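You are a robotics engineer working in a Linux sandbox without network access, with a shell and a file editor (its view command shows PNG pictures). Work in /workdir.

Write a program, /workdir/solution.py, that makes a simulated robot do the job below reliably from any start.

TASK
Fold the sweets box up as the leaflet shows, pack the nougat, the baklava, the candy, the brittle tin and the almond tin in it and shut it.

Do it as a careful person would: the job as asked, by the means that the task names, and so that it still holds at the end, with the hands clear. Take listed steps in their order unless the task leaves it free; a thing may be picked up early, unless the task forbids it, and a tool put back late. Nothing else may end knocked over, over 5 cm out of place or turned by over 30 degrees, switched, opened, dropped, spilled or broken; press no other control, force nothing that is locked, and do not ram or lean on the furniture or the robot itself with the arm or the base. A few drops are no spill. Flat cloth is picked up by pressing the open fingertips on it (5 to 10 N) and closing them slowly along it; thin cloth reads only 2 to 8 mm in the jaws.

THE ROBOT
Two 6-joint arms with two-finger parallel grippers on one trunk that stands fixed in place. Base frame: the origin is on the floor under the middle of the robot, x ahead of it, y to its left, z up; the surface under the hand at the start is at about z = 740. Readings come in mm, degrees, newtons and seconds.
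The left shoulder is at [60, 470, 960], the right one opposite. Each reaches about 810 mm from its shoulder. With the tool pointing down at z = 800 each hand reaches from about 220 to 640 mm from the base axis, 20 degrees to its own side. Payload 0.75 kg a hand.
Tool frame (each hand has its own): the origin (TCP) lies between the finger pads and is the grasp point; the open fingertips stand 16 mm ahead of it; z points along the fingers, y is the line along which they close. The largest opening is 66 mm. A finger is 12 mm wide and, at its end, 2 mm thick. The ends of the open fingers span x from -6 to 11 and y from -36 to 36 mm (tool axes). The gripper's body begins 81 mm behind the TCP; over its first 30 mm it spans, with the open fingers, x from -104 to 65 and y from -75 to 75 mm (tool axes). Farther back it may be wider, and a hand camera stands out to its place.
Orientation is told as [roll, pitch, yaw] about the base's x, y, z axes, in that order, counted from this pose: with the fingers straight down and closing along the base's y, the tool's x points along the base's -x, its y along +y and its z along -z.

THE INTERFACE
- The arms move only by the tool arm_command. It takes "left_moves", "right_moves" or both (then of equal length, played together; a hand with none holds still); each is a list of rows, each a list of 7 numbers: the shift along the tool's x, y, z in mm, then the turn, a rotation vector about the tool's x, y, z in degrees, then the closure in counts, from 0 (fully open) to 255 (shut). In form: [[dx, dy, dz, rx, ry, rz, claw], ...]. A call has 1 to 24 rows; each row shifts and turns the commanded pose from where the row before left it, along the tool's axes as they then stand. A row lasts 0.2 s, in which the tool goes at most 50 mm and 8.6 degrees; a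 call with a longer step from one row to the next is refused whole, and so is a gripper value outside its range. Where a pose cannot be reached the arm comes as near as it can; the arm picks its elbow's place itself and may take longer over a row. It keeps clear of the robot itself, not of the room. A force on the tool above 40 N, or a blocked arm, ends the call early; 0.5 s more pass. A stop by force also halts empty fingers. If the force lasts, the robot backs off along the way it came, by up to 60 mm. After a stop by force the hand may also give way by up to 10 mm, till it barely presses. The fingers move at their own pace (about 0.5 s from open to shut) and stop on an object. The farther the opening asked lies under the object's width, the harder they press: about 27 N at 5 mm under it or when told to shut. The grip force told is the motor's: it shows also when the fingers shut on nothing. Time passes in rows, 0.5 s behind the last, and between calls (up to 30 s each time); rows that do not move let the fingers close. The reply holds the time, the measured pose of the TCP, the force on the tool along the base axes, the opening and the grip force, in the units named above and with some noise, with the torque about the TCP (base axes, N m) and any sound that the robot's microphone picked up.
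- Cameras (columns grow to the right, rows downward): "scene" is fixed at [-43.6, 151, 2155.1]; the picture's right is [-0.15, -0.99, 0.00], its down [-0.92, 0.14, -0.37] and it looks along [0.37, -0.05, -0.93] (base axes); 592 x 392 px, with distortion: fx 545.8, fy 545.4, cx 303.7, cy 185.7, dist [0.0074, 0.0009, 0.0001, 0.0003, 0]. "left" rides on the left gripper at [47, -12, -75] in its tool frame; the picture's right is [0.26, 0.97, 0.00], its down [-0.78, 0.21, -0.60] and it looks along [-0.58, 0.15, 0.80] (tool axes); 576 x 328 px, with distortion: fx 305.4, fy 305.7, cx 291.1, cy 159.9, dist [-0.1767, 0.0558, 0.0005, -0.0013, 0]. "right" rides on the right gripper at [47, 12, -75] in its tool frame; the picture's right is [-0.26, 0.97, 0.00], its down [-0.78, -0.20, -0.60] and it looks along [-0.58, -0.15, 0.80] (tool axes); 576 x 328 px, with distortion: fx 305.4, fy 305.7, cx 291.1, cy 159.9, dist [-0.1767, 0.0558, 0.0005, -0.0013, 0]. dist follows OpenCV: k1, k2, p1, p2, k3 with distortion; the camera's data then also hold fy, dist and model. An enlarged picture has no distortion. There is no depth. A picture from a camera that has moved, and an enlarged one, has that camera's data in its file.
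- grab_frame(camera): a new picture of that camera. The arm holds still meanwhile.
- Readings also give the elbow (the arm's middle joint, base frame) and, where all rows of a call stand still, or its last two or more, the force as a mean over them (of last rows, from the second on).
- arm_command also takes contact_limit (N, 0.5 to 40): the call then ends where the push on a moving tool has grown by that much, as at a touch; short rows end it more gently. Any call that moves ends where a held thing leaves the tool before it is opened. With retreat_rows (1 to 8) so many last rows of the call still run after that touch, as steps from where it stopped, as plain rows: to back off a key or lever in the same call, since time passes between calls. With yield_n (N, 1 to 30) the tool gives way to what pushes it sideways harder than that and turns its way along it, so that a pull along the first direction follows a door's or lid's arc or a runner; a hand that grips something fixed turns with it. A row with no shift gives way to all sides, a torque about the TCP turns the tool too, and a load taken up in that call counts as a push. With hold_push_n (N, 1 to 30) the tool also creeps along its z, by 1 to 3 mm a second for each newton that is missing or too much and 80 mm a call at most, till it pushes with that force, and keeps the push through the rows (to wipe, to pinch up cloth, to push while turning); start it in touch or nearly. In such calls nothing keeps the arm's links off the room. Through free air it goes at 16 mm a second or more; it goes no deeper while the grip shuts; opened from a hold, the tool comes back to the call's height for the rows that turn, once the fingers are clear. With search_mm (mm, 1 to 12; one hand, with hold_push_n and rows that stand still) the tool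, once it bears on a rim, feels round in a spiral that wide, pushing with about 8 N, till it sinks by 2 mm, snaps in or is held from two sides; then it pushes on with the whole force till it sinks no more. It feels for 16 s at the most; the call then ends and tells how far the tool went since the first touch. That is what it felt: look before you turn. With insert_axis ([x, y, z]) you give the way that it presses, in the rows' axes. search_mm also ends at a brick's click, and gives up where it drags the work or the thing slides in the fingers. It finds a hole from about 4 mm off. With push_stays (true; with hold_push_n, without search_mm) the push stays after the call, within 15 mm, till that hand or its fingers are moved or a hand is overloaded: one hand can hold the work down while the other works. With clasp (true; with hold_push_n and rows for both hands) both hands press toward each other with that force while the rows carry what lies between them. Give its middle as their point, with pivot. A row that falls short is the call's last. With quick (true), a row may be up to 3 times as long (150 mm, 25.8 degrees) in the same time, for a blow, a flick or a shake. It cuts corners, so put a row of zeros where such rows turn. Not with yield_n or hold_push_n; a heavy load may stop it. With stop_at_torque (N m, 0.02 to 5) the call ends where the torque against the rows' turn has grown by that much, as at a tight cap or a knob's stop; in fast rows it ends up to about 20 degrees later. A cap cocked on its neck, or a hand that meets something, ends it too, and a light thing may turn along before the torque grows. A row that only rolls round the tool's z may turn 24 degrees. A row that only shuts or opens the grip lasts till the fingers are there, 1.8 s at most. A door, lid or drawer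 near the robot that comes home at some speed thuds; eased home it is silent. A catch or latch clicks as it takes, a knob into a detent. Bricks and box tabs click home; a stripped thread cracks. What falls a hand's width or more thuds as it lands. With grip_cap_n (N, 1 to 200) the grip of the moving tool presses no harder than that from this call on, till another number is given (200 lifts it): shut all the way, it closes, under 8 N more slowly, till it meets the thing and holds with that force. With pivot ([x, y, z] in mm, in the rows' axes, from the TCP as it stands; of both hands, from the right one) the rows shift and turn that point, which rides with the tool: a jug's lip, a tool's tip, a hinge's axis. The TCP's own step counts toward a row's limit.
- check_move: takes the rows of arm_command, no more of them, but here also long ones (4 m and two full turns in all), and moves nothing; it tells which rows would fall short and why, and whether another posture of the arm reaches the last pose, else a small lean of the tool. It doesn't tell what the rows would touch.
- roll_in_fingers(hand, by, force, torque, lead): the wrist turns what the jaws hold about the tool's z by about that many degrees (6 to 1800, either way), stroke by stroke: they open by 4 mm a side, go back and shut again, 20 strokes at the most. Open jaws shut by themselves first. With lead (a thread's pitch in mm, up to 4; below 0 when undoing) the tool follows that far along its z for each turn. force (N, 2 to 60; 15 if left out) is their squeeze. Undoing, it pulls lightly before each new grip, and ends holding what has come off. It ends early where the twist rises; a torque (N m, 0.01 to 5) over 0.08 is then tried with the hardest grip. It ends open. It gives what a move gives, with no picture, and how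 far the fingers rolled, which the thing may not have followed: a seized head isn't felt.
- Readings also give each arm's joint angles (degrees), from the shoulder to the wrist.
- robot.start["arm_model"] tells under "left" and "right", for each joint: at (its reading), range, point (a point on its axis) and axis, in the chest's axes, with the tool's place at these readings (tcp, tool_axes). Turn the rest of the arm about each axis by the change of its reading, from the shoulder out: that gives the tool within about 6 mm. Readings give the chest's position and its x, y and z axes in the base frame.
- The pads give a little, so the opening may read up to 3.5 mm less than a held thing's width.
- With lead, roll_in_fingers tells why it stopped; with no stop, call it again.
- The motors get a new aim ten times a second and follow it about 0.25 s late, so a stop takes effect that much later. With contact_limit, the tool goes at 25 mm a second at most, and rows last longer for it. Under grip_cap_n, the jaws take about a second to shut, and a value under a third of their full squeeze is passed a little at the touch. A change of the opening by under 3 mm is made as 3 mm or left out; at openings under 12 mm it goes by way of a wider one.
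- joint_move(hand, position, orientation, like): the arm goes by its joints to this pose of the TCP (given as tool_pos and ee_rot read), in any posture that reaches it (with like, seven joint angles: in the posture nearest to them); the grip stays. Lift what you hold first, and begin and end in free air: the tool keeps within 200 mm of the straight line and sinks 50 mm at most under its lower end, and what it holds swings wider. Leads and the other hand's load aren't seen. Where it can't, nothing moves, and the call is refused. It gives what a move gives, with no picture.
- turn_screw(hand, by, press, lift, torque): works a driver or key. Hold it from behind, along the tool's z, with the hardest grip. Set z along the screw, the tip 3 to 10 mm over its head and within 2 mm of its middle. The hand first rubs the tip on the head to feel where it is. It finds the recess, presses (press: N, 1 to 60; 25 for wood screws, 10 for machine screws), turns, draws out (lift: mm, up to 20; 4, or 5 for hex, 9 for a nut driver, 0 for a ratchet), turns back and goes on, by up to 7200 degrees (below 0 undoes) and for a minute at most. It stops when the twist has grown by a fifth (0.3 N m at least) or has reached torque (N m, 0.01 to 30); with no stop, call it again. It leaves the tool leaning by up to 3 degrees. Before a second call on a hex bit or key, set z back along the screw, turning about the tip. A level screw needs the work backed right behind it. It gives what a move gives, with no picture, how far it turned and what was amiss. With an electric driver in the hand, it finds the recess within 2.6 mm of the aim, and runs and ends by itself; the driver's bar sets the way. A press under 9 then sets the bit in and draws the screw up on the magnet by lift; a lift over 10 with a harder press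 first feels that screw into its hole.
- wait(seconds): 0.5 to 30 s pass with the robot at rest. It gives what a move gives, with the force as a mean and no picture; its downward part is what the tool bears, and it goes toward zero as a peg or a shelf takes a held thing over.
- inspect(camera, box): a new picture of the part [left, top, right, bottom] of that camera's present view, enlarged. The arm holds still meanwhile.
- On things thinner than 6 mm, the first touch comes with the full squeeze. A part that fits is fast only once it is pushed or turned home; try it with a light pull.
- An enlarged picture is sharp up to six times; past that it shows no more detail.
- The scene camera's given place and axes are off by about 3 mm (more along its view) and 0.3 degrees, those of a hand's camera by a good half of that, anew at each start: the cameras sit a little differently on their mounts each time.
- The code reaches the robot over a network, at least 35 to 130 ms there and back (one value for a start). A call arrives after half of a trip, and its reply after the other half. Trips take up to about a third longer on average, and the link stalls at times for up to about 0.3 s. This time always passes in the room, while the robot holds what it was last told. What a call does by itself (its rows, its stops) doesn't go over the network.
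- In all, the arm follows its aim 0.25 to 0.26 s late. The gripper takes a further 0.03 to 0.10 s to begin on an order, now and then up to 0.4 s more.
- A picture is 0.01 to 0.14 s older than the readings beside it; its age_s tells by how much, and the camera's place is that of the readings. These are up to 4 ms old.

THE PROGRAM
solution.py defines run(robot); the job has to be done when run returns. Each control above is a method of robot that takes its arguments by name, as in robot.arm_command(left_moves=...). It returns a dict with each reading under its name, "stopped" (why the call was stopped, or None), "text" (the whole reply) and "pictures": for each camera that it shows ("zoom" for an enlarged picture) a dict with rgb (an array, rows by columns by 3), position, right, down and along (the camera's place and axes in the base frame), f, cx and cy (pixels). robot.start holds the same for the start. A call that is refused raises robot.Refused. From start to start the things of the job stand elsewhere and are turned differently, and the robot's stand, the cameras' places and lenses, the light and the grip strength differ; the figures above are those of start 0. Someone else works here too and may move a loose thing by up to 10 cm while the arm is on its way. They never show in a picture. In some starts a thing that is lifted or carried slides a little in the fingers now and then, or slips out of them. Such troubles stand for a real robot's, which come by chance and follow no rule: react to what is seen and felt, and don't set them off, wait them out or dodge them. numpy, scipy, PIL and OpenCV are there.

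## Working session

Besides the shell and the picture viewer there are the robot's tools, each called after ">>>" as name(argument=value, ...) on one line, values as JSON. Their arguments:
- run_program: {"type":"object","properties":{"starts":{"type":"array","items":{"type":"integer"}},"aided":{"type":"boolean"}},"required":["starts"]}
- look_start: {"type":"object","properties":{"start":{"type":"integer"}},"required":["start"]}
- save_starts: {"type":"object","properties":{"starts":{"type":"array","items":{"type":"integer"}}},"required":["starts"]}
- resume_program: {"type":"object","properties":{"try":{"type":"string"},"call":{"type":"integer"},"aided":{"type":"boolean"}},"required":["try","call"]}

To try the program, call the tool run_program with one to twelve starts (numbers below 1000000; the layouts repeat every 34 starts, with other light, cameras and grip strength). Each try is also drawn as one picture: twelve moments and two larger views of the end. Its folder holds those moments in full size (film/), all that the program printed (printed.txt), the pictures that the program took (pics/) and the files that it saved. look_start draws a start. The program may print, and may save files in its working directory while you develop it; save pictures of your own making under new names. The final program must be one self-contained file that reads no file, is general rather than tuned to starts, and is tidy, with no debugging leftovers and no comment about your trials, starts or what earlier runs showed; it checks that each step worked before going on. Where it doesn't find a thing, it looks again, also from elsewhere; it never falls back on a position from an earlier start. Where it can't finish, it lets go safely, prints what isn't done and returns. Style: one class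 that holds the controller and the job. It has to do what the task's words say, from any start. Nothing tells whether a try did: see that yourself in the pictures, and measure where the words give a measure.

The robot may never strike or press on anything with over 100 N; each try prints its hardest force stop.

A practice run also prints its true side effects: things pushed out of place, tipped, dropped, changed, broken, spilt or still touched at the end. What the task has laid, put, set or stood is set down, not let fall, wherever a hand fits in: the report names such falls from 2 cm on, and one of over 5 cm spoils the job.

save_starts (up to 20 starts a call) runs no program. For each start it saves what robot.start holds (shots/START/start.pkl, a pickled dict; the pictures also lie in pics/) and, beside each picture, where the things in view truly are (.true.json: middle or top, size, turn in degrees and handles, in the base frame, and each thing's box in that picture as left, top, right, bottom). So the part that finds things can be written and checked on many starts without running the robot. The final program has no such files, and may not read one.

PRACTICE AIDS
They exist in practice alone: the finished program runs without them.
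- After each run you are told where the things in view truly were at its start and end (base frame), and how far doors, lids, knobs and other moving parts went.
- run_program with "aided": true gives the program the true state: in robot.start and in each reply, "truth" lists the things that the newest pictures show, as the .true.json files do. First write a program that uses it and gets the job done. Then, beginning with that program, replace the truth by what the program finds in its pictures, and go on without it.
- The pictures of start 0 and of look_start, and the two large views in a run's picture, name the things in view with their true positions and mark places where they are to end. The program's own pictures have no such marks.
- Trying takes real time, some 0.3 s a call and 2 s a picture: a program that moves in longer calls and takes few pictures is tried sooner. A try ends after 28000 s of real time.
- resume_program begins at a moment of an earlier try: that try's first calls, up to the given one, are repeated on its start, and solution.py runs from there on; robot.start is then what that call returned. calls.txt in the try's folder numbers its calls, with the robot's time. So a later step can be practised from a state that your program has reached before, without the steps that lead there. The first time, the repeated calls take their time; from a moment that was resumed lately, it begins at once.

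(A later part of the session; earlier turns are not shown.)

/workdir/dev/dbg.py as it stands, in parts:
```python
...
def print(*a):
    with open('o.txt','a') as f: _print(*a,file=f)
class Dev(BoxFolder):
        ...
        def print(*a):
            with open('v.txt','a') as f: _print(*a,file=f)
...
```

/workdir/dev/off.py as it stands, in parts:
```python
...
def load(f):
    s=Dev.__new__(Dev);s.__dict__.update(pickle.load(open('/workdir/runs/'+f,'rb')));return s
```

```bash
cd /workdir; cat dev/job.py
```

```text
    # ------------------------------------------------------------------ planning

    def standing(self, folds, skip=()):
        """The panels that are off the table, as blocks (map from the base frame, low corner, high corner)."""
        found = []
        for name, F in panel_frames(folds).items():
            outline = np.array(PANELS[name][3], float)
            if name not in skip and carry(F, np.c_[outline, 0 * outline[:, 0]])[:, 2].max() > 4:
                found.append((inverse(self.box() @ F), np.r_[outline.min(0), 0], np.r_[outline.max(0), CARD]))
        return found

    def lying(self, skip=None):
        """The sweets as blocks."""
        return [(inverse(on_table(place)), size * (-0.5, -0.5, 0), size * (0.5, 0.5, 1) + CARD * UP)
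                for name, place in self.sweets.items() if name != skip for size in [np.array(SWEETS[name].size)]]

    def room(self, balls, blocks, touching=()):
        """Least gap from a hand to table, trunk, easel and blocks; the fingers may touch the last named."""
        centre, radius, depth = balls[:, :3], balls[:, 3], balls[:, 4]
        x, z = centre[:, 0], centre[:, 2]
        weight = np.maximum(1, 70 / (depth + 20))
        gaps = [(z - radius - TABLE - CARD)[depth > 40], trunk_gap(balls) + 10,
                (np.maximum(self.far_edge + 0.2 * (z - TABLE) - x, abs(centre[:, 1]) - 300) - radius)[depth > 70]]
        for group, part in ((blocks, depth > 0), (touching, depth > 70)):
            for F, low, high in group:
                p = carry(F, centre)
                gaps.append(((np.linalg.norm(p - np.clip(p, low, high), axis=1) - radius) * weight)[part])
        return min(gap.min() for gap in gaps)

    def slack(self, hand, poses, forces=(0, 0, 0)):
        """How far the joints keep from their limits, and the arm from the trunk, while the fingertips push."""
        q = np.array([self.solve(hand, M) for M in poses])
        if abs(np.diff(q, axis=0, prepend=q[:1])).max() > 100 or (q > JOINT_HIGH).any() or (q < JOINT_LOW).any():
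            return -1.0
        if np.any(forces):
            forces = np.broadcast_to(forces, (len(q), 3))
            q = np.r_[q, q + [joint_loads(hand, *pair)[1] / SERVO for pair in zip(q, forces)]]
        low, high = (q - JOINT_LOW) * (1, 1, 1, 1, 0.4, 0.5), (JOINT_HIGH - q) * (1, 1, 1, 1, 1, 0.5)
        near = [hand_balls(hand, arm_chain(hand, a)[0] @ frame(p=TIP), OPEN) for a, M in zip(q, poses) if M[0, 3] < 380]
        return min(low.min(), high.min(), *(trunk_gap(balls)[0] / 2 for balls in near))

    @staticmethod
    def tips_at(point, R):
        """Pose with orientation R whose fingertips' lower edge is at a point."""
        return frame(R, point) @ frame(p=(4.5 * np.sign(R[2, 0]) * (abs(R[2, 0]) > 0.1), 0, 0))

    def tips_on(self, spot, R):
        return self.tips_at(carry(self.box(), spot), R)

    def holds(self, hand, spots, scenes, force, rolls=(0, 180)):
        """Ways to press the fingertips on one of the spots, as (room, worth, pose, opening, balls), best first."""
        found = []
        for (spot, worth), heading, tilt, roll in product(spots, range(-110, 31, 20), (0, 15, 25, 35, 45), rolls):
            M = self.tips_on(spot, lean(heading * SIDE[hand], tilt, roll))
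            slack = self.slack(hand, [M], force)
            if slack > 2:
                for opening in (OPEN, 40) if spot[2] == CARD else (0,):
                    balls = hand_balls(hand, M, opening)
                    room = min(self.room(balls[balls[:, 4] > 15], scene) for scene in scenes)
                    balls = np.r_[balls, hand_balls(hand, self.back_off(M, 65), opening)[2 * len(FINGER):]]
                    found.append((min(slack * 2, room, 18), worth - tilt / 15 + opening / 15, M, opening, balls))
        return sorted(found, key=lambda o: -o[0] - o[1])

    @staticmethod
    def pair(works, holds):
        """The way to work and the way to hold that suit each other best, as (merit, room, work, hold)."""
        best = (-np.inf, -np.inf, None, None)
        for work, hold in product(works, holds):
            if min(work[0], hold[0]) + work[1] + hold[1] > best[0]:
                room = min(work[0], hold[0], room_between(work[-1], hold[-1]) - 10)
                best = max(best, (room + work[1] + hold[1], room, work, hold), key=lambda b: b[0])
        return best

    def plan(self, courses, marks, spots, moving):
        """Choose among (hand, worth, course) and among the spots where the other hand may hold the card."""
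        family = set(moving) | {n for n in PANELS if PANELS[n][0] in moving}
        others, choices = self.standing(self.folds, family) + self.lying(), []
        own = [self.standing({**self.folds, **courses[0][2](u).folds}, set(PANELS) - family) for u in marks]
        for hand in sorted({c[0] for c in courses}):
            works = []
            for _, worth, course in (c for c in courses if c[0] == hand):
                steps = [course(u) for u in marks]
                slack = self.slack(hand, [s.pose for s in steps], [1.5 * s.force for s in steps])
                if slack > 2:
                    balls = [hand_balls(hand, step.pose, step.opening) for step in steps]
                    room = min(self.room(b, others, o) for b, o in zip(balls, own))
                    balls.append(hand_balls(hand, self.back_off(steps[0].pose, 120), steps[0].opening)[2 * len(FINGER):])
                    works.append((min(2 * slack, room, 18), worth, hand, course, np.vstack(balls)))
            holds = self.holds(OTHER[hand], spots, [others + o for o in own], -21 * UP)
            choices.append(self.pair(sorted(works, key=lambda o: -o[0] - o[1]), holds))
        _, room, work, hold = max(choices, key=lambda c: c[0])
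        if room < -2:
            raise Failed(f"there is no room for both hands at the {title(moving[0])}")
        print('plan', title(moving[0]), round(room, 1), np.round(work[:2], 1), work[2], work[3](marks[0]).pose[:3, 2], np.round(hold[:2], 1), carry(inverse(self.box()), hold[2][:3, 3]), hold[2][:3, 2], hold[3])  #dev
        return work[2], work[3], hold[2], hold[3]

    # ------------------------------------------------------------------ working on the card

    def press_down(self, hand, M, opening, force):
        """Put the fingertips on the card and keep them pressed."""
        self.travel(hand, self.back_off(M, 65), opening)
        self.move(hand, frame(p=6 * UP) @ M, step=12)
        self.bear_down(hand, M, opening, force)

    def bear_down(self, hand, M, opening, force):
        """From just above M, feel for the card and press on it with a force."""
        push = np.r_[force, 0][:4]
        self.settle(hand)
        self.follow(**{hand: self.line(hand, [M], step=3) + [(M, opening, (0, 0, -6, push[3]))]})
        self.goal[hand] = M = self.pose(hand)
        self.follow(**{hand: [(M, opening, push * (k, k, k, 1)) for k in (0.6, 0.85, 1)]})
        self.say('press', hand)
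        short = -push[2] - self.reply[hand + "_contact_force"][2]
        if abs(short) > 3:
            self.follow(**{hand: [(M, opening, push - (0, 0, np.clip(0.8 * short, -6, 6), 0))]})

    def let_up(self, hand):
        M = self.goal[hand]
        path = [(M, self.opening(hand), self.push[hand] * k) for k in (0.6, 0.3, 0)]
        self.follow(**{hand: path + self.line(hand, [frame(p=8 * UP) @ M, self.back_off(M, 70)], step=15)})

    def play(self, hand, steps, gain=1.0, grip=None):
        path = [(s.pose, s.opening, (*(gain * s.force), s.finger * s.opening / 2)) for s in steps]
        self.follow(grip, **{hand: path})

    def engage(self, hand, step, hold, spread, opening=0):
        """Hold the card down with the other hand and bring the working one to its first step."""
        push = unit(step.force * (1, 1, 0))
        wide = frame(p=-push * (3 if opening else 7)) @ step.pose
        self.travel(hand, self.back_off(wide, 120), max(opening, step.opening))
        self.press_down(OTHER[hand], hold, spread, -2 * push - 21 * UP)
        self.move(hand, self.back_off(wide, 55 if opening else 25), step=20)
        self.move(hand, wide, step=8)
        self.settle(hand, 1.5)
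        self.move(hand, step.pose, step=4, opening=step.opening)

    def steer(self, hand, course, start, goal, stride=12, short=1):
        """Push along a course, by as much force as it takes to keep up; tells how far it got, and the gain."""
        marks = np.arange(start, goal + 20.0)
        track = np.array([carry(s.pose, (0, s.finger * s.opening / 2, 0)) for s in map(course, marks)])
        at, gain, finger = start, 1.0, course(start).finger
        for _ in range(40):
            aim = min(goal + 1, at + stride)
            self.play(hand, [course((at + aim) / 2), course(aim)], gain)
            miss = np.linalg.norm(track - carry(self.pose(hand), (0, finger * self.width(hand) / 2, 0)), axis=1)
            at = marks[miss.argmin()]
            gain = max(0.4, gain + 0.04 * (aim - at))
            self.say(f'aim {aim:.0f} got {at:.0f} off {miss.min():.1f} gain {gain:.2f}', hand)
            if at >= goal - short or gain > 2.6 or miss.min() > 9:
                break
        self.rep(f'got {at:.0f} off {miss.min():.1f} gain {gain:.2f}', hand)
        return at, gain

    def ease(self, hand, course, at, gain):
        """Let a bent panel spring back gently, and take both hands off."""
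        rest = 0.65 * (at - 17)
        self.folds.update(course(rest + 5).folds)
        self.follow(**{hand: [(s.pose, s.opening, (*(max(0, 0.7 * gain * (u - rest) / (at - rest)) * s.force), 0))
                              for u in np.linspace(at, rest - 6, 10) for s in [course(u)]]})
        self.say('eased', hand)
        self.move(hand, opening=min(OPEN, self.opening(hand) + 12))
        self.move(hand, self.goal[hand] @ frame(p=(0, 0, -45)), self.back_off(self.goal[hand], 85), step=15)
        self.let_up(OTHER[hand])

    def tow(self, hand, places):
        """Poses of a hand whose fingertips stay on one spot of the blank while it passes through the places."""
        def track(option, chosen=places):
            spot = (option[0], 75 + option[1] * SIDE[hand] * np.sign(cos(self.place[2])), CARD)
            return [self.tips_at(carry(on_table(p), spot), lean(*option[2:])) for p in chosen]

        def merit(option):
            poses = track(option, places[[0, -1]])
            slack = self.slack(hand, poses, -8 * UP)
            room = min(self.room(hand_balls(hand, M, 0), self.lying()) for M in poses) if slack > 0 else -99
            return min(2 * slack, room, 16) - abs(option[3] - 20) / 5 - abs(option[0]) / 20 + option[1] / 15

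        headings = SIDE[hand] * np.arange(-120, 1, 30)
        return track(max(product((-60, 0, 60), (100, 135), headings, (5, 20, 35), (0, 180)), key=merit))

    def drag(self, goal):
        """Slide the flat blank to a place, with the fingertips of both hands pressed on it."""
        places = np.linspace(self.place, goal, int(max(abs(goal - self.place) * (1, 1, 2.5)) / 5) + 2)
        tracks = {hand: self.tow(hand, places) for hand in HANDS}
        for hand in HANDS:
            self.travel(hand, frame(p=12 * UP) @ tracks[hand][0], 0)
        self.follow(**{h: self.line(h, tracks[h][:1], step=4) + [(tracks[h][0], 0, -7 * UP)] * 2 for h in HANDS})
        pull = {h: 3 * unit(tracks[h][-1][:3, 3] - tracks[h][0][:3, 3]) - 7 * UP for h in HANDS}
        self.follow(**{h: [(M, 0, pull[h]) for M in tracks[h][1:]] for h in HANDS})
        for _ in range(3):
            self.rep('dragged', 'left'); self.rep('dragged', 'right')
            miss = {h: (tracks[h][-1] - self.pose(h))[:3, 3] * (1, 1, 0) for h in HANDS}
            if max(map(np.linalg.norm, miss.values())) > 3:
                self.follow(**{h: self.line(h, [frame(p=miss[h]) @ self.goal[h]], 4, force=pull[h]) for h in HANDS})
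        self.place = np.array(goal, float)
        self.follow(**{h: [(self.pose(h), 0, -k * UP) for k in (7, 3)]
                       + [(frame(p=z * UP) @ self.pose(h), 0, (0, 0, 0)) for z in (5, 20, 45)] for h in HANDS})

    def crease(self, name, along):
        """Frame of a crease on the table: x runs out over the flat panel, y along the crease."""
        _, point, axis, _ = PANELS[name]
        axis = np.r_[axis, 0.0]
        return self.box() @ frame(np.c_[np.cross(UP, axis), -axis, UP], np.r_[point, 0] + along * abs(axis))

    @staticmethod
    def pinch_pose(C, tilt, finger, x, z, angle, width):
        """Pose with the inner fingertip at x, z by a crease, rolled inward by angle."""
        R = turn(1, -angle) @ turn(0, tilt) @ axes(-UP, (finger, 0, 0))
        return C @ frame(R, (x, 0, z + 4.5 * abs(sin(tilt)))) @ frame(p=(0, finger * width / 2, 0))

    def pinch(self, name, height, middle, trim, roll=42, press=21):
        """Start a fold: one fingertip pins the crease, the other takes the edge, and the hand rolls inward."""
        width = height * cos(self.folds[name]) + 2.5
        level, wide = trim - np.degrees(np.arctan2(2.6, width)), width + 5
        blocks = self.standing(self.folds, [name] + [n for n in PANELS if PANELS[n][0] == name]) + self.lying()
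        other = {h: self.balls(OTHER[h]) for h in HANDS}

        def merit(option):
            hand, along, tilt, finger = option
            poses = [self.pinch_pose(self.crease(name, middle + along), tilt, finger, -2, z, a, width)
                     for z, a in ((60, 0), (CARD, 0), (CARD, roll / 2), (CARD, roll))]
            slack = self.slack(hand, poses, -press * UP)
            balls = [hand_balls(hand, M, wide) for M in poses] if slack > 0 else []
            room = min([min(self.room(b, blocks), room_between(b, other[hand])) for b in balls] or [-99])
            return min(2 * slack, room, 16) - abs(tilt) / 4 - abs(along) / 15 + slack / 20

        best = max(product(HANDS, (-25, 0, 25), range(-30, 31, 10), (1, -1)), key=merit)
        if merit(best) < -8:
            raise Failed(f"there is no room to pinch the {title(name)}")
        print('pinch', title(name), best, round(merit(best), 1))  #dev
        hand, along, tilt, finger = best
        C = self.crease(name, middle + along)
        pose = partial(self.pinch_pose, C, tilt, finger)
        self.travel(hand, pose(-2, 25, level, wide), wide)
        self.move(hand, pose(-2, 9, level, wide), step=8)
        self.bear_down(hand, pose(-2, CARD, level, wide), wide, (0, 0, -press, -0.4 * finger * width))
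        press, z = -self.push[hand][2], carry(inverse(C) @ self.pose(hand), (0, -finger * wide / 2, 0))[2]
        z -= 4.5 * abs(sin(tilt))
        self.move(hand, pose(-2, z, level, width), force=self.push[hand], opening=0, grip=16, rest=6)
        x = carry(inverse(C) @ self.pose(hand), (0, -finger * self.width(hand) / 2, 0))[0]
        self.rep(f'shut x {x:.1f} z {z:.1f} p {press:.0f} g {self.reply[hand+"_finger_force"]}', hand)
        if self.width(hand) < width - 10:
            raise Failed(f"the fingers slid on the {title(name)}")
        width = self.width(hand)
        self.goal[hand] = pose(x, z, level, width)
< truncated lines 246-260 >
...84 - out else np.array([sin(out + 6), 0, cos(out + 6)])
        tip = height * along + CARD / 2 * (normal + UP) - BITE * up
        tip[2] = max(tip[2], 4 + 4.5 * abs(sin(tilt)))
        opening = np.interp(angle, (30, 90), (36, 22))
        R = turn(1, out) @ turn(0, tilt) @ axes(-UP, (finger, 0, 0))
        lever = np.interp(angle, (75, 90), (height, height - BITE))
        rise = np.interp(angle, (15, 60, 90, 160), (35, 5, 0, -70))
        force = C[:3, :3] @ np.array([-cos(rise), 0, sin(rise)]) * 4.4 * height / lever / sin(angle + rise)
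        return Step(C @ frame(R, tip) @ frame(p=(0, -finger * opening / 2, 0)), opening, force, finger, {name: angle})

    def bend(self, name, height, middle, goal):
        """Fold a half raised panel over to goal while the other hand holds the card down."""
        start = self.folds[name]
        courses = [(hand, out / 4 - abs(tilt) / 10,
                    partial(self.bend_step, name, height, self.crease(name, middle + along), out, tilt, finger))
                   for hand, along, out, tilt, finger in product(
                       HANDS, (-15, 15), (12, 20, 28), (-40, -30, -15, 0, 15, 30, 40), (1, -1))]
        C = inverse(self.box()) @ self.crease(name, middle)
        spots = [(carry(C, (-d, a, CARD)).round(3), -d / 12 - abs(a) / 25) for d in (85, 110) for a in (-45, 0, 45)]
        hand, course, *hold = self.plan(courses, np.linspace(start, goal, 5), spots, [name])
        self.engage(hand, course(start), *hold)
        at, gain = self.steer(hand, course, start, goal)
        self.call("wait", seconds=10)
        self.rep("dwelt", hand)
        self.ease(hand, course, at, gain)

    def ear_step(self, name, tilted, finger, angle):
        """One finger's inner face low behind an ear that has turned by angle."""
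        end = np.sign(PANELS[name][1][1])
        F = self.box() @ panel_frames({**self.folds, name: angle})[name]
        inward = unit(F[:3, 2] * (1, 1, 0))
        facing = turn(2, name[1] * end * np.interp(angle, (0, 150), (8, -12))) @ inward
        R = axes(tilted[:, 2], -finger * facing)
        tip = carry(F, (94.5 * name[1], np.interp(angle, (60, 140), (128, 133)) * end, -0.5))
        tip[2] = TABLE + np.interp(angle, (20, 60), (17, 11))
        opening = np.interp(angle, (120, 150), (10, 8)) + 38 * max(0, tilted[:, 2] @ inward)
        return Step(frame(R, tip) @ frame(p=(0, -finger * opening / 2, 0)), opening, 1.5 * inward, finger,
                    {name: angle})

    def tuck(self, name, goal):
        """Turn an ear inward."""
        start, inward = self.folds[name], -name[1] * self.box()[:3, 0]
        away = -np.sign(PANELS[name][1][1])
        aslant = unit(inward + away * self.box()[:3, 1])
        courses = [(hand, -tilt / 4 + 40 * min(0, R[:, 2] @ inward, R[:, 2] @ aslant),
                    partial(self.ear_step, name, R, finger))
                   for hand in HANDS for heading, tilt in [(0, 0), *product((-60, -90, -120), (8, 16, 24))]
                   for R in [lean(heading * SIDE[hand], tilt)] for finger in (1, -1)]
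        spots = [((0, d, CARD), -d / 12) for d in (10, 30)] if away > 0 else [(RIM, 0)]
        hand, course, *hold = self.plan(courses, np.linspace(start, goal, 5), spots, [name])
        self.engage(hand, course(start), *hold, opening=26)
        at, gain = self.steer(hand, course, start, goal, 18)
        self.call("wait", seconds=10)
        self.rep("dwelt", hand)
        self.ease(hand, course, at, gain)

    def roll_step(self, start, along, tilt, finger, angle):
        """The fingers behind the front wall, its rim and the inner wall, which have turned by angle in all."""
        usual = [[np.interp(u, ROLL.sum(1), column) for column in ROLL.T] for u in (sum(start), angle)]
        folds = usual[1] + np.subtract(start, usual[0]) * np.clip(1 - (angle - sum(start)) / 40, 0, 1)
        folds = dict(zip(("front", "rim", "inner"), folds))
        C = self.crease("front", along)
        F = inverse(C) @ self.box() @ panel_frames(folds)["inner"]
        tip = carry(F, (along, -141 - np.interp(angle, (120, 180, 270), (37, 35, 33)),
                        np.interp(angle, (90, 180, 220), (-3, -1, 0))))
        out = np.interp(angle, (20, 60, 180, 270), (32, 38, 38, 0))
        if angle < 60:
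            under = carry(F, (along, -190, 0)) - BITE * np.array([sin(out - 20), 0, cos(out - 20)]) + (3, 0, 0)
            tip += min(1, (60 - angle) / 20) * (under - tip)
            tip[2] = max(tip[2], 4)
        astride = (np.interp(angle, (205, 245), (9, CARD / 2)) - tip[0]) / cos(out)
        opening = np.interp(angle, (70, 140, 160), (0, 50, astride)) if angle < 160 else astride
        rise = np.interp(angle, (15, 60, 105, 140, 180, 225, 270), (45, 25, 0, -45, -85, -75, -40))
        size = np.interp(angle, (15, 110, 140, 180, 225, 270), (2.5, 2.5, 4.5, 7, 6, 4))
        R = turn(1, out) @ turn(0, tilt) @ axes(-UP, (-finger, 0, 0))
        force = C[:3, :3] @ np.array([-cos(rise), 0, sin(rise)]) * size
        return Step(C @ frame(R, tip) @ frame(p=(0, -finger * opening / 2, 0)), opening, force, finger, folds)

    def pressers(self, hand, balls):
        """The best way for a hand to press on the rim beside the other one, as (room, pose)."""
        far = np.sign(cos(self.place[2]))
        spots = [((x * far, -78, 57), -abs(x + 55) / 15) for x in (-65, -50)]
        holds = self.holds(hand, spots, [self.lying()], -28 * UP, (90, 270))
        holds = [(room, worth + 8 * abs(M[:3, 0] @ self.box()[:3, 1]), M, b) for room, worth, M, _, b in holds]
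        _, room, _, hold = self.pair([(18, 0, balls)], sorted(holds, key=lambda o: -o[0] - o[1]))
        return room, hold and hold[2]

    def roll_over(self):
        """Raise the front wall, roll the inner wall over the ears and press its tabs into their slots."""
        preset = [self.folds[name] for name in ("front", "rim", "inner")]
        start, along = sum(preset), 25 * np.sign(cos(self.place[2]))
        hand, other = self.front_hand(), OTHER[self.front_hand()]
        courses = []
        for tilt, finger in product((-20, -10, 0, 10, 20), (1, -1)):
            course = partial(self.roll_step, preset, along, tilt, finger)
            room = self.pressers(other, hand_balls(hand, course(270).pose, 10))[0]
            courses.append((hand, min(room, 12) - abs(tilt) / 3, course))
        spots = [((0, d, CARD), -d / 12) for d in (20, 40)]
        marks = [u for u in (start, 60, 105, 150, 190, 230, 270) if u >= start]
        hand, course, *hold = self.plan(courses, marks, spots, ["front", "rim"])
        self.engage(hand, course(start), *hold)
        at, gain = self.steer(hand, course, start, 182, short=6)
        if at < 170:
            self.ease(hand, course, at, gain)
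            return
        for first in range(185, 270, 30):
            with suppress(Stopped):
                self.play(hand, [course(u) for u in range(first, first + 30, 5)])
            self.say(f'v {first}', hand)
        self.folds.update(front=90.0, rim=58.0, inner=120.0)
        self.let_up(other)
        self.latch(hand, course(270).pose)

    def latch(self, hand, M):
        """With the doubled wall between one hand's fingers, press on its rim with the other till the tabs click."""
        other = OTHER[hand]
        for force in (26, 31, 34):
            for grip in (12, 12, 5):
                with suppress(Stopped):
                    self.move(hand, M, opening=0, grip=grip, rest=4)
                self.say(f'squeeze {grip}', hand)
            self.place[:2] += self.box()[:2, 1] * (carry(inverse(self.box()), self.pose(hand)[:3, 3])[1] + 80.5)
            self.rep(f'squeezed {self.place}', hand)
            room, P = self.pressers(other, self.balls(hand))
            print('presser', round(room, 1), P[:3, 2])  #dev
            if room < -2:
                raise Failed("there is no room to press on the rim")
            self.heard = ""
            self.press_down(other, P, 0, -(force - 6) * UP)
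            for push in (force, force, force + 2):
                self.follow(**{other: [(self.goal[other], 0, (*self.push[other][:2], -push))] * 4})
                self.follow(3, **{hand: [(M, 0, (0, 0, 0))] * 8})
                self.rep(f'press {self.heard} w {self.width(hand)}', other)
                if self.heard.count("click") > 1:
                    break
            self.call("wait", seconds=3)
            self.let_up(other)
            if "click" in self.heard:
                break
        self.folds.update(front=90.0, rim=82.0, inner=97.0)
        self.move(hand, opening=28, grip=200, rest=2)
        self.move(hand, M @ frame(p=(0, 0, -60)), step=15)

    def front_hand(self):
        return "right" if cos(self.place[2]) > 0 else "left"

    def lift_step(self, name, along, out, finger, angle):
        """The fingers on a wing of the lid, which has risen by angle."""
        folds = {"back": angle, "lid": 0}
        F = self.box() @ panel_frames({**self.folds, **folds})[name]
        R = self.box()[:3, :3] @ turn(0, 0.7 * angle - out) @ axes(-UP, (finger, 0, 0))
        return Step(frame(R, carry(F, (103 * name[1], along, CARD / 2))), 26, F[:3, 1] * angle / 35, 0, folds)

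    def lift_lid(self, goal=70):
        """Take the lid by a wing and raise it, so that a hand can get behind it."""
        start = self.folds["back"]
        courses = [(hand, -abs(out - 30) / 10, partial(self.lift_step, ("wing", s), along, out, finger))
                   for hand, s, along, out, finger in product(HANDS, (1, -1), (195, 215), (20, 30, 40), (1, -1))]
        spots = [((x, y, CARD), y / 10) for x in (-30, 0, 30) for y in (-20, 10)]
        hand, course, *hold = self.plan(courses, np.linspace(start, goal, 4), spots, ["back", "lid"])
        self.travel(hand, course(start).pose @ frame(p=(0, 0, -70)), 26)
        self.press_down(OTHER[hand], *hold, -21 * UP)
        self.move(hand, course(start).pose, step=12)
        self.move(hand, opening=0, grip=12, rest=5)
        self.play(hand, [course(u)._replace(opening=0) for u in np.linspace(start, goal, 17)[1:]])
        self.rep('up', hand)
        self.call("wait", seconds=8)
        self.play(hand, [course(u)._replace(opening=0) for u in np.linspace(goal, 0.45 * goal, 9)], 0)
        self.folds.update(back=0.4 * goal, lid=0.0)
        self.move(hand, opening=26, grip=200, rest=1)
        self.move(hand, self.goal[hand] @ frame(p=(0, 0, -50)), step=15)
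        self.let_up(OTHER[hand])

    def lid_step(self, R, rest, reach, angle):
        """The shut fingertips on the outside of the lid, which points angle from flat."""
        back = np.interp(angle, (sum(rest), max(112, sum(rest) + 35)), (rest[0], 90))
        folds = {"back": back, "lid": angle - back}
        F = self.box() @ panel_frames(folds)["lid"]
        along, inward = F[:3, 1], F[:3, 2]
        clear = np.degrees(np.arctan2(R[:, 2] @ inward, -R[:, 2] @ along))
        short, depth = max(0, 12 - clear), np.interp(clear, (15, 50), (BITE + 5, 158 - reach))
        tip = carry(F, (0, 292.5 - depth * cos(short), -depth * sin(short))) - inward * 4 * abs(R[:, 0] @ inward)
        return Step(frame(R, tip), 0, inward * 170 / (175 - depth), 0, folds)

    def behind_lid(self, goal, reach, hold=None):
        """Hold the box by its rim and bring the other hand behind the lid; tells that hand and its course."""
        rest, hand = (self.folds["back"], self.folds["lid"]), OTHER[self.front_hand()]
        courses = [(hand, -abs(tilt - 45) / 5 - aside / 10,
                    partial(self.lid_step, lean(self.place[2] - 90 + aside * SIDE[hand], tilt, roll), rest, reach))
                   for tilt, aside, roll in product((30, 38, 45, 52), (0, 15, 30), (0, 90, 180, 270))]
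        _, course, pose, _ = self.plan(courses, np.linspace(sum(rest), goal, 5), [(RIM, 0)], ["back", "lid"])
        first = course(sum(rest))
        wide = frame(p=-12 * unit(first.force)) @ first.pose
        self.travel(hand, wide @ frame(p=(0, 0, -45)), 0)
        self.press_down(OTHER[hand], pose if hold is None else hold, 0, -18 * UP)
        self.move(hand, wide, step=10)
        return hand, course

    def raise_back(self):
        """Stand the back wall up and let its crease set."""
        start = self.folds["back"] + self.folds["lid"]
        hand, course = self.behind_lid(118, 70)
        self.play(hand, [course(u) for u in np.linspace(start, 118, 24)])
        self.rep('up', hand)
        self.call("wait", seconds=10)
        self.play(hand, [course(u) for u in np.linspace(118, 52, 14)], 0)
        self.folds.update(back=44.0, lid=12.0)
        self.move(hand, self.goal[hand] @ frame(p=(0, 0, -50)), step=15)
        self.let_up(OTHER[hand])

    def horn_pose(self, tilt, depth):
        """The shut fingers leaning out over the rim by tilt, with their tips depth past its inner corner."""
        R = lean(self.place[2] + 90, tilt, 180)
        return frame(R, carry(self.box(), (0, -75.5, 54))) @ frame(p=(4.5 + 0.3 * max(depth, 0), 0, depth))

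    def shut(self):
        """Push the lid down, with the other hand's fingers as a shoehorn for the flap."""
        start, front = self.folds["back"] + self.folds["lid"], self.front_hand()
        hand, course = self.behind_lid(150, 95, self.tips_on(RIM, lean(self.place[2] + 90, 45, 180)))
        self.play(hand, [course(u) for u in np.linspace(start, 144, 23)])
        self.rep('ajar', hand)
        M = self.goal[front]
        self.follow(**{front: [(M, 0, self.push[front] * k) for k in (0.6, 0.3, 0)]
                       + self.line(front, [self.horn_pose(44, 0) @ frame(p=(3, 0, 0)), self.horn_pose(42, 6)], step=4)})
        self.rep('horn', front)
        stages = np.array([(144, 42, 6, 1, 0), (148, 38, 7, 1, 1), (152, 27, 7, 2, 3), (158, 24, 7, 3, 4),
                           (163, 28, 7, 3.5, 4), (167, 35, 6, 3.5, 4), (171, 42, 5, 3.5, 4)])
        for a, b in zip(stages, stages[1:]):
            marks = np.linspace(a, b, 5)[1:]
            self.follow(**{front: [(self.horn_pose(*m[1:3]), 0, m[4] * self.box()[:3, 1] - 2 * UP) for m in marks],
                           hand: [(course(m[0]).pose, 0, m[3] * course(m[0]).force) for m in marks]})
            self.say(f'horn {b}', front)
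            self.rep(f'horn {b[0]}', hand)
        self.move(front, self.goal[front] @ frame(p=(0, 0, -12)), self.back_off(self.goal[front], 70), step=6)
        self.rep('off', hand)
        self.play(hand, [course(u) for u in np.linspace(172, 180, 6)], 3)
        self.play(hand, [course(180)] * 3, 5)
        self.rep('down', hand)
        if self.pose(hand)[2, 3] > course(177).pose[2, 3]:
            self.play(hand, [course(u) for u in np.linspace(168, 80, 22)], 0)
            self.folds.update(back=55.0, lid=45.0)
            self.move(hand, self.goal[hand] @ frame(p=(0, 0, -50)), step=15)
        else:
            self.call("wait", seconds=10)
            self.folds.update(back=89.0, lid=93.0, flap=87.0)
            self.let_up(hand)
```

```bash
cd /workdir; cat dev/sweets.py dev/main.py dev/dbg.py dev/e1.py; cat dev/ed.py dev/off.py last.sh
```

```text
    # ------------------------------------------------------------------ the sweets

    def grips(self, name, place, tilt, turns, things):
        """Ways to have the fingers on a sweet at a place, as (merit, pose), best first."""
        sweet, found = SWEETS[name], []
        height = (CARD if self.in_box(place) else 0) + 7 + 4.5 * abs(sin(tilt))
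        for yaw in range(0, 360, 15) if sweet.round else turns:
            R = turn(2, yaw) @ turn(0, tilt) @ axes(-UP, (1, 0, 0))
            M = on_table(place) @ frame(R, R[:, 2] * (6, 6, 0) + height * UP)
            poses = [M, M @ frame(p=(0, 0, -30)), M @ frame(p=(0, 0, -65))]
            slack = self.slack(sweet.hand, poses + [frame(p=22 * UP) @ M])
            if slack > 1.5:
                opening = sweet.size[yaw // 90 % 2] + (5 if self.in_box(place) else 10)
                room = min(self.room(hand_balls(sweet.hand, X, opening), things) for X in poses)
                roll = abs(self.solve(sweet.hand, M)[5])
                found.append((min(2 * slack, 2 * room, 16) + min(room, 30) / 10 - roll / 100, M, opening))
        return sorted(found, key=lambda o: -o[0])

    def in_box(self, place):
        return abs(carry(inverse(self.box()), (*place[:2], TABLE))).max() < 84

    def transfer_plan(self, name, goal, turns):
        """The best way to take a sweet to a goal, as (merit, pose at the pick, pose at the goal, opening)."""
        things, best = self.standing(self.folds) + self.lying(name), (-np.inf, None, None, None)
        for tilt, across in product((0, 10, -10, 18, -18, 26, -26, 34, -34), turns):
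            picks, drops = (self.grips(name, p, tilt, (across, across + 180), things) for p in (self.sweets[name], goal))
            if picks and drops:
                merit = min(picks[0][0], drops[0][0]) - abs(tilt) / 8 + across / 45
                best = max(best, (merit, picks[0][1], drops[0][1], drops[0][2]), key=lambda b: b[0])
        return best

    def free_spots(self, name, zone):
        """Places on the bare table, clear of the zone and the other sweets, nearest first."""
        hand = SWEETS[name].hand
        bare = cv2.distanceTransform(self.bare, cv2.DIST_L2, 5) * GRID[1]
        spots = [np.array([x, y * SIDE[hand]], float) for x in range(300, 600, 25) for y in range(250, 560, 25)]
        spots = [p for p in spots if bare[int(p[0] / GRID[1]), int((p[1] + 750) / GRID[1])] > 55
                 and cv2.pointPolygonTest(zone, tuple(p), True) < -85
                 and all(np.linalg.norm(p - q[:2]) > 95 for n, q in self.sweets.items() if n != name)]
        return sorted(spots, key=lambda p: np.linalg.norm(p - self.sweets[name][:2]) + abs(p[0] - 440))

    def zone(self, places):
        """The ground that the flat blank covers at the places."""
        rim = np.array([e[1] for e in self.edges])
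        return cv2.convexHull(np.float32(np.vstack([carry(on_table(p), rim)[:, :2] for p in places])))

    def set_aside(self, name, zone):
        """Move a sweet to a free spot, turned so that it is easy to pack."""
        for spot in self.free_spots(name, zone)[:6]:
            if self.transfer_plan(name, (*spot, 0), (0, 90))[0] > 4:
                return self.transfer(name, np.r_[spot, 0], (0, 90))
        raise Failed(f"there is no place to put the {name} aside")

    def transfer(self, name, goal, turns):
        """Pick a sweet up and set it down at a goal."""
        hand = SWEETS[name].hand
        self.examine(name)
        merit, pick, drop, opening = self.transfer_plan(name, goal, turns)
        print('transfer', name, round(merit, 1), pick is not None and pick[:3, 2], drop is not None and drop[:3, 2])  #dev
        if merit < -2:
            raise Failed(f"the {name} cannot be reached")
        wide = opening if self.in_box(self.sweets[name]) else OPEN
        self.travel(hand, pick @ frame(p=(0, 0, -45)), wide, lowest=60)
        self.move(hand, pick @ frame(p=(0, 0, -20)), step=12)
        self.settle(hand)
        self.move(hand, pick, step=6)
        self.move(hand, opening=0, grip=6, rest=6)
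        self.rep(f'grip {self.reply[hand + "_finger_force"]}', hand)
        if self.width(hand) < 25:
            raise Failed(f"the fingers missed the {name}")
        self.move(hand, frame(p=12 * UP) @ pick, pick @ frame(p=(0, 0, -40)), step=10)
        above = frame(p=8 * UP) @ drop @ frame(p=(0, 0, -60 if self.in_box(goal) else -25))
        self.travel(hand, above, 0, lowest=45, load=name)
        if self.width(hand) < 25:
            raise Failed(f"the {name} slipped out")
        self.move(hand, frame(p=22 * UP) @ drop, step=10)
        self.settle(hand)
        self.move(hand, drop, step=5)
        self.move(hand, drop, force=-2 * UP)
        self.rep('set', hand)
        self.move(hand, opening=opening, force=-1 * UP, grip=200, rest=1)
        self.sweets[name] = np.array(goal, float)
        self.move(hand, frame(p=15 * UP) @ drop, above, step=10)

    # ------------------------------------------------------------------ the job

    def attempt(self, action, *arguments, moved=()):
        """Try an action, come clear whatever happens, and look at what has become of the box."""
        try:
            action(*arguments)
        except (Failed, self.robot.Refused) as trouble:
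            print("Trouble:", trouble)
            self.withdraw()
        self.stand_by()
        self.observe(moved)
        self.step_aside()

    def station(self):
        """The place where the arms can best work on the blank."""
        lid = np.sign(cos(self.place[2]))
        return np.array([max(385, self.near_edge + 95), -75 * lid, self.place[2] - wrap(self.place[2] - 90 + 90 * lid)])

    def make_room(self):
        """Move the sweets out of the way and slide the blank square between the arms."""
        self.find_sweets()
        for _ in range(12):
            station = self.station()
            zone = self.zone(np.linspace(self.place, station, 5))
            near = [n for n, p in self.sweets.items() if cv2.pointPolygonTest(zone, tuple(p[:2]), True) > -68]
            if near:
                self.attempt(self.set_aside, near[0], zone)
                self.find_sweets()
            elif (abs(self.place - station) > (8, 12, 4)).any():
                self.attempt(self.drag, station, moved=["floor"])
            else:
                return
        raise Failed("the blank could not be slid into place")

    def start_fold(self, name, height, middle, enough):
        for trim in (0, 0, 1, -1, 2, -2):
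            if self.folds[name] < enough:
                self.attempt(self.pinch, name, height, middle, trim, moved=[name])
        if self.folds[name] < enough:
            raise Failed(f"the {title(name)} did not come off the table")

    def fold(self, name, goal, enough, action):
        """Bend a panel to goal, and farther each time, till it stays at enough."""
        for _ in range(4):
            before = self.folds[name]
            if before >= enough:
                return
            self.attempt(action, goal, moved=[name])
            if self.folds[name] > enough - 20:
                goal = min(152, goal + (enough + 4 - self.folds[name]) / 0.62)
        if self.folds[name] < enough - 6:
            raise Failed(f"the {title(name)} does not stay up")

    def fold_up(self, name, height, middle, goal, enough):
        self.start_fold(name, height, middle, 16)
        self.fold(name, goal, enough, partial(self.bend, name, height, middle))
        self.mark(title(name).replace(' ', '_'))

    def fold_sides(self):
        for side in (1, -1):
            self.fold_up(("side", side), 50, 0, 140, 83)

    def fold_front(self):
        self.start_fold("inner", 49, 0, 12)
        for side in (1, -1):
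            self.fold(("front ear", side), 146, 78, partial(self.tuck, ("front ear", side)))
        self.mark('ears')
        for _ in range(3):
            if not self.locked():
                self.attempt(self.roll_over, moved=["front", "rim", "inner"])
        if not self.locked():
            raise Failed("the front wall did not lock")

    def locked(self):
        return self.folds["front"] > 84 and self.folds["rim"] + self.folds["inner"] > 165

    def fold_back(self):
        for side in (1, -1):
            self.fold(("back ear", side), 146, 78, partial(self.tuck, ("back ear", side)))
        self.mark('bears')
        for side in (1, -1):
            self.fold_up(("wing", side), 42, 228, 141, 86)
        self.fold_up("flap", 42, 0, 128, 70)
        for _ in range(5):
            if self.folds["back"] > 36:
                self.mark('back')
                return
            self.attempt(self.raise_back if self.folds["back"] > 18 else self.lift_lid, moved=["back", "lid"])
        if self.folds["back"] < 18:
            raise Failed("the back wall did not come up")

    def slot(self, name):
        return np.r_[carry(self.box(), (*SWEETS[name].slot, 0))[:2], self.place[2]]

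    def stow(self, name):
        if self.transfer_plan(name, self.slot(name), (0,))[0] > 2 or self.in_box(self.sweets[name]):
            self.transfer(name, self.slot(name), (0,))
        else:
            self.set_aside(name, self.zone([self.place]))

    def pack(self):
        for name in SWEETS:
            for _ in range(5):
                self.find_sweets()
                if np.linalg.norm((self.sweets[name] - self.slot(name))[:2]) < 7:
                    break
                self.attempt(self.stow, name)
            else:
                raise Failed(f"the {name} is not in its place")
        self.mark('packed')

    def close(self):
        for _ in range(4):
            self.attempt(self.shut, moved=["back", "lid", "flap"])
            if self.folds["back"] + self.folds["lid"] > 176:
                return
        raise Failed("the lid does not stay shut")

    def work(self, first=0):
        steps = [("finding the blank", self.calibrate), ("laying it square", self.make_room),
                 ("the side walls", self.fold_sides), ("the front wall", self.fold_front),
                 ("the back wall and the lid", self.fold_back), ("packing", self.pack), ("shutting", self.close)]
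        for i, (_, step) in enumerate(steps):
            if i < first: continue  #dev
            try:
                step()
                self.mark(f'step{i + 1}')
            except (Failed, self.robot.Refused) as trouble:
                print(f"Stopped, because {trouble}. Not done: {', '.join(what for what, _ in steps[i:])}.")
                with suppress(Failed, self.robot.Refused):
                    self.withdraw()
                    self.stand_by()
                return
        print("The box is folded, packed and shut.")


import pickle,os,time
np.set_printoptions(precision=1,suppress=True,linewidth=220)
SHORT={'left side':('side',-1),'right side':('side',1),'left front ear':('front ear',-1),'right front ear':('front ear',1),'left back ear':('back ear',-1),'right back ear':('back ear',1),'left lid wing':('wing',-1),'right lid wing':('wing',1),'front wall':'front','wall top':'rim','inner wall':'inner','back wall':'back','lid':'lid','lid flap':'flap'}
_print=print;T0=time.time()
def print(*a):
    with open('o.txt','a') as f: _print(*a,file=f)
class Dev(BoxFolder):
    def __init__(s,robot,state=None):
        s.log=[];s.tr={};s.ncall=0
        if state:
            s.__dict__.update(pickle.load(open('/workdir/runs/'+state,'rb')));s.robot=robot;s.log=[];s.fresh={}
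            if 'left_tool_pos' in robot.start: s.reply=robot.start
        else: BoxFolder.__init__(s,robot)
        s.note(robot.start)
    def note(s,r):
        s.now={t['name']:t for t in r.get('truth') or []};s.tr.update(s.now);s.piv={**getattr(s,'piv',{}),**s.now};s.fresh={**getattr(s,'fresh',{}),**s.angles()}
    def call(s,control,**k):
        r=BoxFolder.call(s,control,**k);s.ncall+=1;s.note(r)
        s.log.append((control,k,{a:b for a,b in r.items() if a!='pictures'},{h:s.goal[h].copy() for h in HANDS},s.place.copy(),dict(s.folds)))
        return r
    def mark(s,name):
        pickle.dump({k:v for k,v in s.__dict__.items() if k not in('robot','log','reply')}|{'reply':{a:b for a,b in s.reply.items() if a!='pictures'}},open(name+'.pkl','wb'));print('MARK',name,'call',s.ncall,'t',s.reply['clock'],'real',int(time.time()-T0))
    def angles(s):
        return {SHORT[n[11:]]:t['now'] for n,t in s.now.items() if 'now' in t}
    def rep(s,tag,h=None):
        b=s.tr.get('sweets box',{});o=''
        if h: o=f"tip {carry(inverse(s.box()),s.pose(h)[:3,3])} e {s.box()[:3,:3].T@(s.pose(h)[:3,3]-s.goal[h][:3,3])} F {s.box()[:3,:3].T@s.reply[h+'_contact_force']} w {s.reply[h+'_gripper_width']}"
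        nm=lambda k:k if isinstance(k,str) else k[0].replace('front ','f').replace('back ','b')+'+-'[k[1]<0]
        snd=[l for l in s.reply['text'].split('\n') if 'sound' in l or 'hear' in l or 'click' in l]
        print(s.ncall,tag,o,'|',*[int(v) for v in b.get('centre',[])],b.get('yaw'),b.get('tilt') or '',' '.join(f'{nm(k)}={v:.1f}' for k,v in s.angles().items() if abs(v)>.6),*snd)
    def say(s,*a):
        global print
        p=print
        def print(*a):
            with open('v.txt','a') as f: _print(*a,file=f)
        s.rep(*a);print=p
    def finish(s):
        pickle.dump(s.log,open('log.pkl','wb'));s.mark('end')
    def zoom(s,cam,p,half):
        return s.close_up(cam,carry(s.box(),p)+half*np.r_[np.eye(3),-np.eye(3)])
    def keep(s,kind,**k):
        k['views']=[{a:b for a,b in v.items() if a not in('red','blue')} for v in k['views']]
        for v in k['views']: v['rgb']=cv2.imencode('.png',v['rgb'])[1]
        with open('seen.pkl','ab') as f: pickle.dump(dict(k,kind=kind,call=s.ncall,errors=s.errors,mount=s.mount,near=s.near_edge,far=s.far_edge),f)
    def observe(s,moved):
        if not TRUTH: 
            s.fresh={};BoxFolder.observe(s,moved);return
        before=s.place.copy(),dict(s.folds);s.fresh={};s.piv={}
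        pts=np.r_[s.corners(s.folds),s.corners({})]
        views=[s.close_up(h,pts) for h in (*HANDS,'scene')]
        s.folds.update(s.fresh);truth_place(s);s.now=s.piv;s.rep(f'fix {s.place}')
        s.keep('box',views=views,before=before,moved=moved,place=s.place.copy(),folds=dict(s.folds),known=list(s.fresh),sweets=dict(s.sweets))
    def truths(s):
        for n in SWEETS:
            if n in s.tr: s.sweets[n]=np.r_[s.tr[n]['centre'][:2],s.tr[n]['yaw']]
    def find_sweets(s):
        if not TRUTH: return BoxFolder.find_sweets(s)
        views=[s.look('scene')];views[0]['hands']={h:s.balls(h) for h in HANDS};s.truths()
        s.keep('sweets',views=views,sweets=dict(s.sweets),place=s.place.copy(),folds=dict(s.folds))
        print('sweets',{n[:3]:s.tr[n]['centre']+[s.tr[n]['yaw'],s.tr[n]['tilt']] for n in s.sweets})
    def examine(s,name):
        if not TRUTH: return BoxFolder.examine(s,name)
        h=SWEETS[name].hand
        M=max((s.viewpoint(h,np.r_[s.sweets[name][:2],TABLE+15],190,lean(a,t)) for a in range(0,360,20) for t in(0,15)),
              key=lambda M:min(s.slack(h,[M]),10,s.room(hand_balls(h,M,66),s.standing(s.folds))/2)-abs(s.solve(h,M)[5])/30)
        s.travel(h,M,OPEN);s.move(h,rest=1)
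        views=[s.look(h)];views[0]['hands']={h:s.balls(h) for h in HANDS};s.truths()
        s.keep('sweet',views=views,name=name,sweets=dict(s.sweets),place=s.place.copy(),folds=dict(s.folds))
def run(robot):
    s=Dev(robot,STATE)
    try: exp(s)
    except Exception:
        import traceback;print(traceback.format_exc()[-900:])
    finally: s.finish()
PIV={'front':(0,-84),'rim':(0,-134),'inner':(0,-140.8),'back':(0,84),'lid':(0,134.2),'flap':(0,292.2)}
for _s in(1,-1): PIV.update({('side',_s):(84*_s,0),('front ear',_s):(109.7*_s,-80.8),('back ear',_s):(109.7*_s,80.8),('wing',_s):(79.6*_s,213.4)})
def truth_place(s):
    s.now=s.piv;F=panel_frames(s.folds);A=[(0,0)];P=[s.now['sweets box']['centre'][:2]] if 'sweets box' in s.now else []
    if not P: A=[]
    known=s.angles()
    for n,t in s.now.items():
        if 'pivot' in t:
            k=SHORT[n[11:]];p=PANELS[k][0];ok=True
            while p!='floor': ok&=p in known;p=PANELS[p][0]
            if ok: A.append(carry(F[PANELS[k][0]],(*PIV[k],1.5))[:2]);P.append(t['pivot'][:2])
    A=np.array(A,float);P=np.array(P,float)
    if len(A)<3: print('few truth');return
    a,p=A-A.mean(0),P-P.mean(0);yaw=np.degrees(np.arctan2((a[:,0]*p[:,1]-a[:,1]*p[:,0]).sum(),(a*p).sum()))
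    s.place=np.r_[(P-A@turn(2,yaw)[:2,:2].T).mean(0),s.place[2]+wrap(yaw-s.place[2])]
STATE='050_start0/step1.pkl';TRUTH=True
def exp(s):
    h='right';sgn=1
    s.stand_by();s.observe([]);s.step_aside()
    for op,tilt,force,roll in ((66,0,7,0),(0,0,7,0),(66,20,7,0),(0,20,7,0),(0,20,14,0),(0,8,7,0),(30,0,4,0),(0,0,12,0),(0,20,7,90),(0,8,7,90)):
        p0=s.place.copy()
        A=max((s.tips_on((0,50,CARD),lean(a,tilt,r+roll)) for a in range(0,360,15) for r in(0,180)),key=lambda M:s.slack(h,[M]));d=sgn*40*s.box()[:3,1];sgn=-sgn
        s.travel(h,frame(p=12*UP)@A,op);s.bear_down(h,A,op,-force*UP);a=s.pose(h)[:3,3]
        s.move(h,frame(p=d)@s.goal[h],step=5,force=-force*UP+2*unit(d),rest=2);b=s.pose(h)[:3,3];F=s.reply[h+'_contact_force']
        s.let_up(h);s.stand_by();s.observe([]);s.step_aside()
        print('DRAG',op,tilt,roll,force,'hand',b-a,'card',carry(s.box(),(0,50,0))-carry(on_table(p0),(0,50,0)),F)
import re
def sub(f,a,b,n=1):
    s=open(f).read(); assert s.count(a)>=1,(f,a); open(f,'w').write(s.replace(a,b,n))
def between(f,a,b,new):
    s=open(f).read(); i=s.index(a); j=s.index(b,i); open(f,'w').write(s[:i]+new+s[j:])
# offline: load a marked state without a robot
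import sys,time
exec(open('/workdir/solution.py').read())
print=_print
def load(f):
    s=Dev.__new__(Dev);s.__dict__.update(pickle.load(open('/workdir/runs/'+f,'rb')));return s
#!/bin/bash
cd /workdir; n=$(ls runs | sed 's/_.*//' | sort | tail -1); for d in runs/${n}_*; do echo == $d; sed -E "s/ (${1:-zzz})[+-]?=[-0-9.]*//g" $d/o.txt | cut -c1-230; tail -5 $d/printed.txt; done; date
```

```bash
cd /workdir; sed -n 240,266p dev/job.py; cat dev/mock.py; ls runs | tail -12; python3 - <<'E'
import pickle,glob
for f in sorted(glob.glob('runs/0[45]*/seen.pkl')):
    fh=open(f,'rb');k=[]
    while True:
        try: d=pickle.load(fh)
        except EOFError: break
        k.append(d['kind'][0:6:5] if d['kind']=='sweets' else d['kind'][:1].upper())
    print(f,' '.join(k))
E
```

```text
        x = carry(inverse(C) @ self.pose(hand), (0, -finger * self.width(hand) / 2, 0))[0]
        self.rep(f'shut x {x:.1f} z {z:.1f} p {press:.0f} g {self.reply[hand+"_finger_force"]}', hand)
        if self.width(hand) < width - 10:
            raise Failed(f"the fingers slid on the {title(name)}")
        width = self.width(hand)
        self.goal[hand] = pose(x, z, level, width)
        self.move(hand, pose(x, z, level + roll, width), force=(0, 0, -press, -finger * width / 2), step=5, rest=1)
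        self.rep(f'roll {np.degrees(np.arccos(-self.pose(hand)[2,2])):.1f}', hand)
        self.call("wait", seconds=7)
        wide = min(OPEN, self.width(hand) + 18)
        self.move(hand, pose(x, z, level + roll - 7, wide), force=(0, 0, -press / 3, -finger * wide / 2),
                  opening=wide, rest=1)
        self.folds[name] = 25.0
        self.move(hand, *(pose(x - 2, z + up, level + roll / 3, OPEN) for up in (6, 60)), opening=OPEN, grip=200)

    @staticmethod
    def bend_step(name, height, C, out, tilt, finger, angle):
        """One finger's inner face behind a panel that stands at angle."""
        along, normal = np.array([cos(angle), 0, sin(angle)]), np.array([sin(angle), 0, -cos(angle)])
        out = np.interp(angle, (40, 100), (out, min(out, 5)))
        up = along if angle > 84 - out else np.array([sin(out + 6), 0, cos(out + 6)])
        tip = height * along + CARD / 2 * (normal + UP) - BITE * up
        tip[2] = max(tip[2], 4 + 4.5 * abs(sin(tilt)))
        opening = np.interp(angle, (30, 90), (36, 22))
        R = turn(1, out) @ turn(0, tilt) @ axes(-UP, (finger, 0, 0))
        lever = np.interp(angle, (75, 90), (height, height - BITE))
        rise = np.interp(angle, (15, 60, 90, 160), (35, 5, 0, -70))
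exec(open('/workdir/dev/off.py').read())
import json
class R:
    class Refused(Exception): pass
class Mock(Dev):
    def call(s,control,**k): s.ncall+=1;s.heard='click, click';return s.reply
    def rep(s,*a): pass
    say=rep
    def mark(s,n): pass
    def put(s,h,M,w):
        X=arm_chain(h,s.solve(h,M))[0];s.reply[h+'_tool_pos']=X[:3,3];s.reply[h+'_ee_rot']=Rotation.from_matrix(X[:3,:3]@DOWN).as_euler('xyz',degrees=True)
        s.reply[h+'_gripper_width']=w;s.reply[h+'_contact_force']=[0,0,21]
    def follow(s,grip=None,**paths):
        for h,p in paths.items():
            rows=s.rows_along(h,p);s.claw[h]=rows[-1][6];s.rows+=len(rows)
            for M,o,f in p:
                r=room_between(hand_balls(h,M,o),s.balls(OTHER[h]))
                if r<6 and len(paths)==1: print('  hands close',round(r,1),sys._getframe(1).f_code.co_name,sys._getframe(2).f_code.co_name);break
            s.goal[h],s.push[h]=p[-1][0],np.array(p[-1][2],float);s.command[h]=s.aim_for(h,s.solve(h,s.goal[h]),0,(0,0,0))
            if grip: s.cap=grip
            s.put(h,s.goal[h],p[-1][1] or {16:50,6:50,5:9,12:9,3:9}.get(s.cap,0))
    def observe(s,moved): pass
    def find_sweets(s): pass
    def examine(s,n): pass
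    def anchor(s): s.adrift=False
    def calibrate(s): pass
def make(k,near=None):
    r=R();r.start=pickle.load(open(f'/workdir/shots/{k}/start.pkl','rb'));s=Mock(r);s.reply=dict(s.reply);s.rows=0;s.cap=200
    T={}
    for c in ('scene','left','right'):
        T.update({t['name']:t for t in json.load(open(f'/workdir/shots/{k}/pics/000_{c}.true.json'))['things']})
    b=T['sweets box'];s.place=np.r_[b['centre'][:2],b['yaw']]
    s.sweets={n:np.r_[T[n]['centre'][:2],T[n]['yaw']] if n in T else np.array([450,SIDE[SWEETS[n].hand]*(560-20*i),0.]) for i,n in enumerate(SWEETS)}
    s.near_edge=near or min(300,s.place[0]-135);s.far_edge=max(625,s.near_edge+365);s.bare=np.zeros((300,300),np.uint8);s.bare[int(s.near_edge/5):170,25:275]=1
    return s
if __name__=='__main__':
  for a in sys.argv[1:]:
    k,*n=map(int,a.split(','));s=make(k,*n);t=time.time();print('==',k,s.place,s.near_edge);s.work();print('rows',s.rows,'cpu',round(time.time()-t))
048_start11
049_start0
049_start11
049_start14
050_start0
050_start14
050_start18
050_start21
050_start3
050_start7
051_start0
052_start0
runs/049_start0/seen.pkl ss B B B B B B B B B B B B
runs/049_start11/seen.pkl ss S B ss B B B B B B B B B B B B B B B B B B B B B
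runs/049_start14/seen.pkl ss S B ss B B B B B B B B B B B
runs/050_start0/seen.pkl ss B B B B B B B B B B B B B B B B
runs/050_start14/seen.pkl ss S B ss B B B B B B B B
runs/050_start18/seen.pkl ss S B ss S B ss B B B B B B B B B
runs/050_start21/seen.pkl ss S B ss S B ss B B B B B B B
runs/050_start3/seen.pkl ss B B B B B B B B B B B B
runs/050_start7/seen.pkl ss S B ss B B B B B B B B B B B B B B B B
runs/051_start0/seen.pkl B
runs/052_start0/seen.pkl B
```

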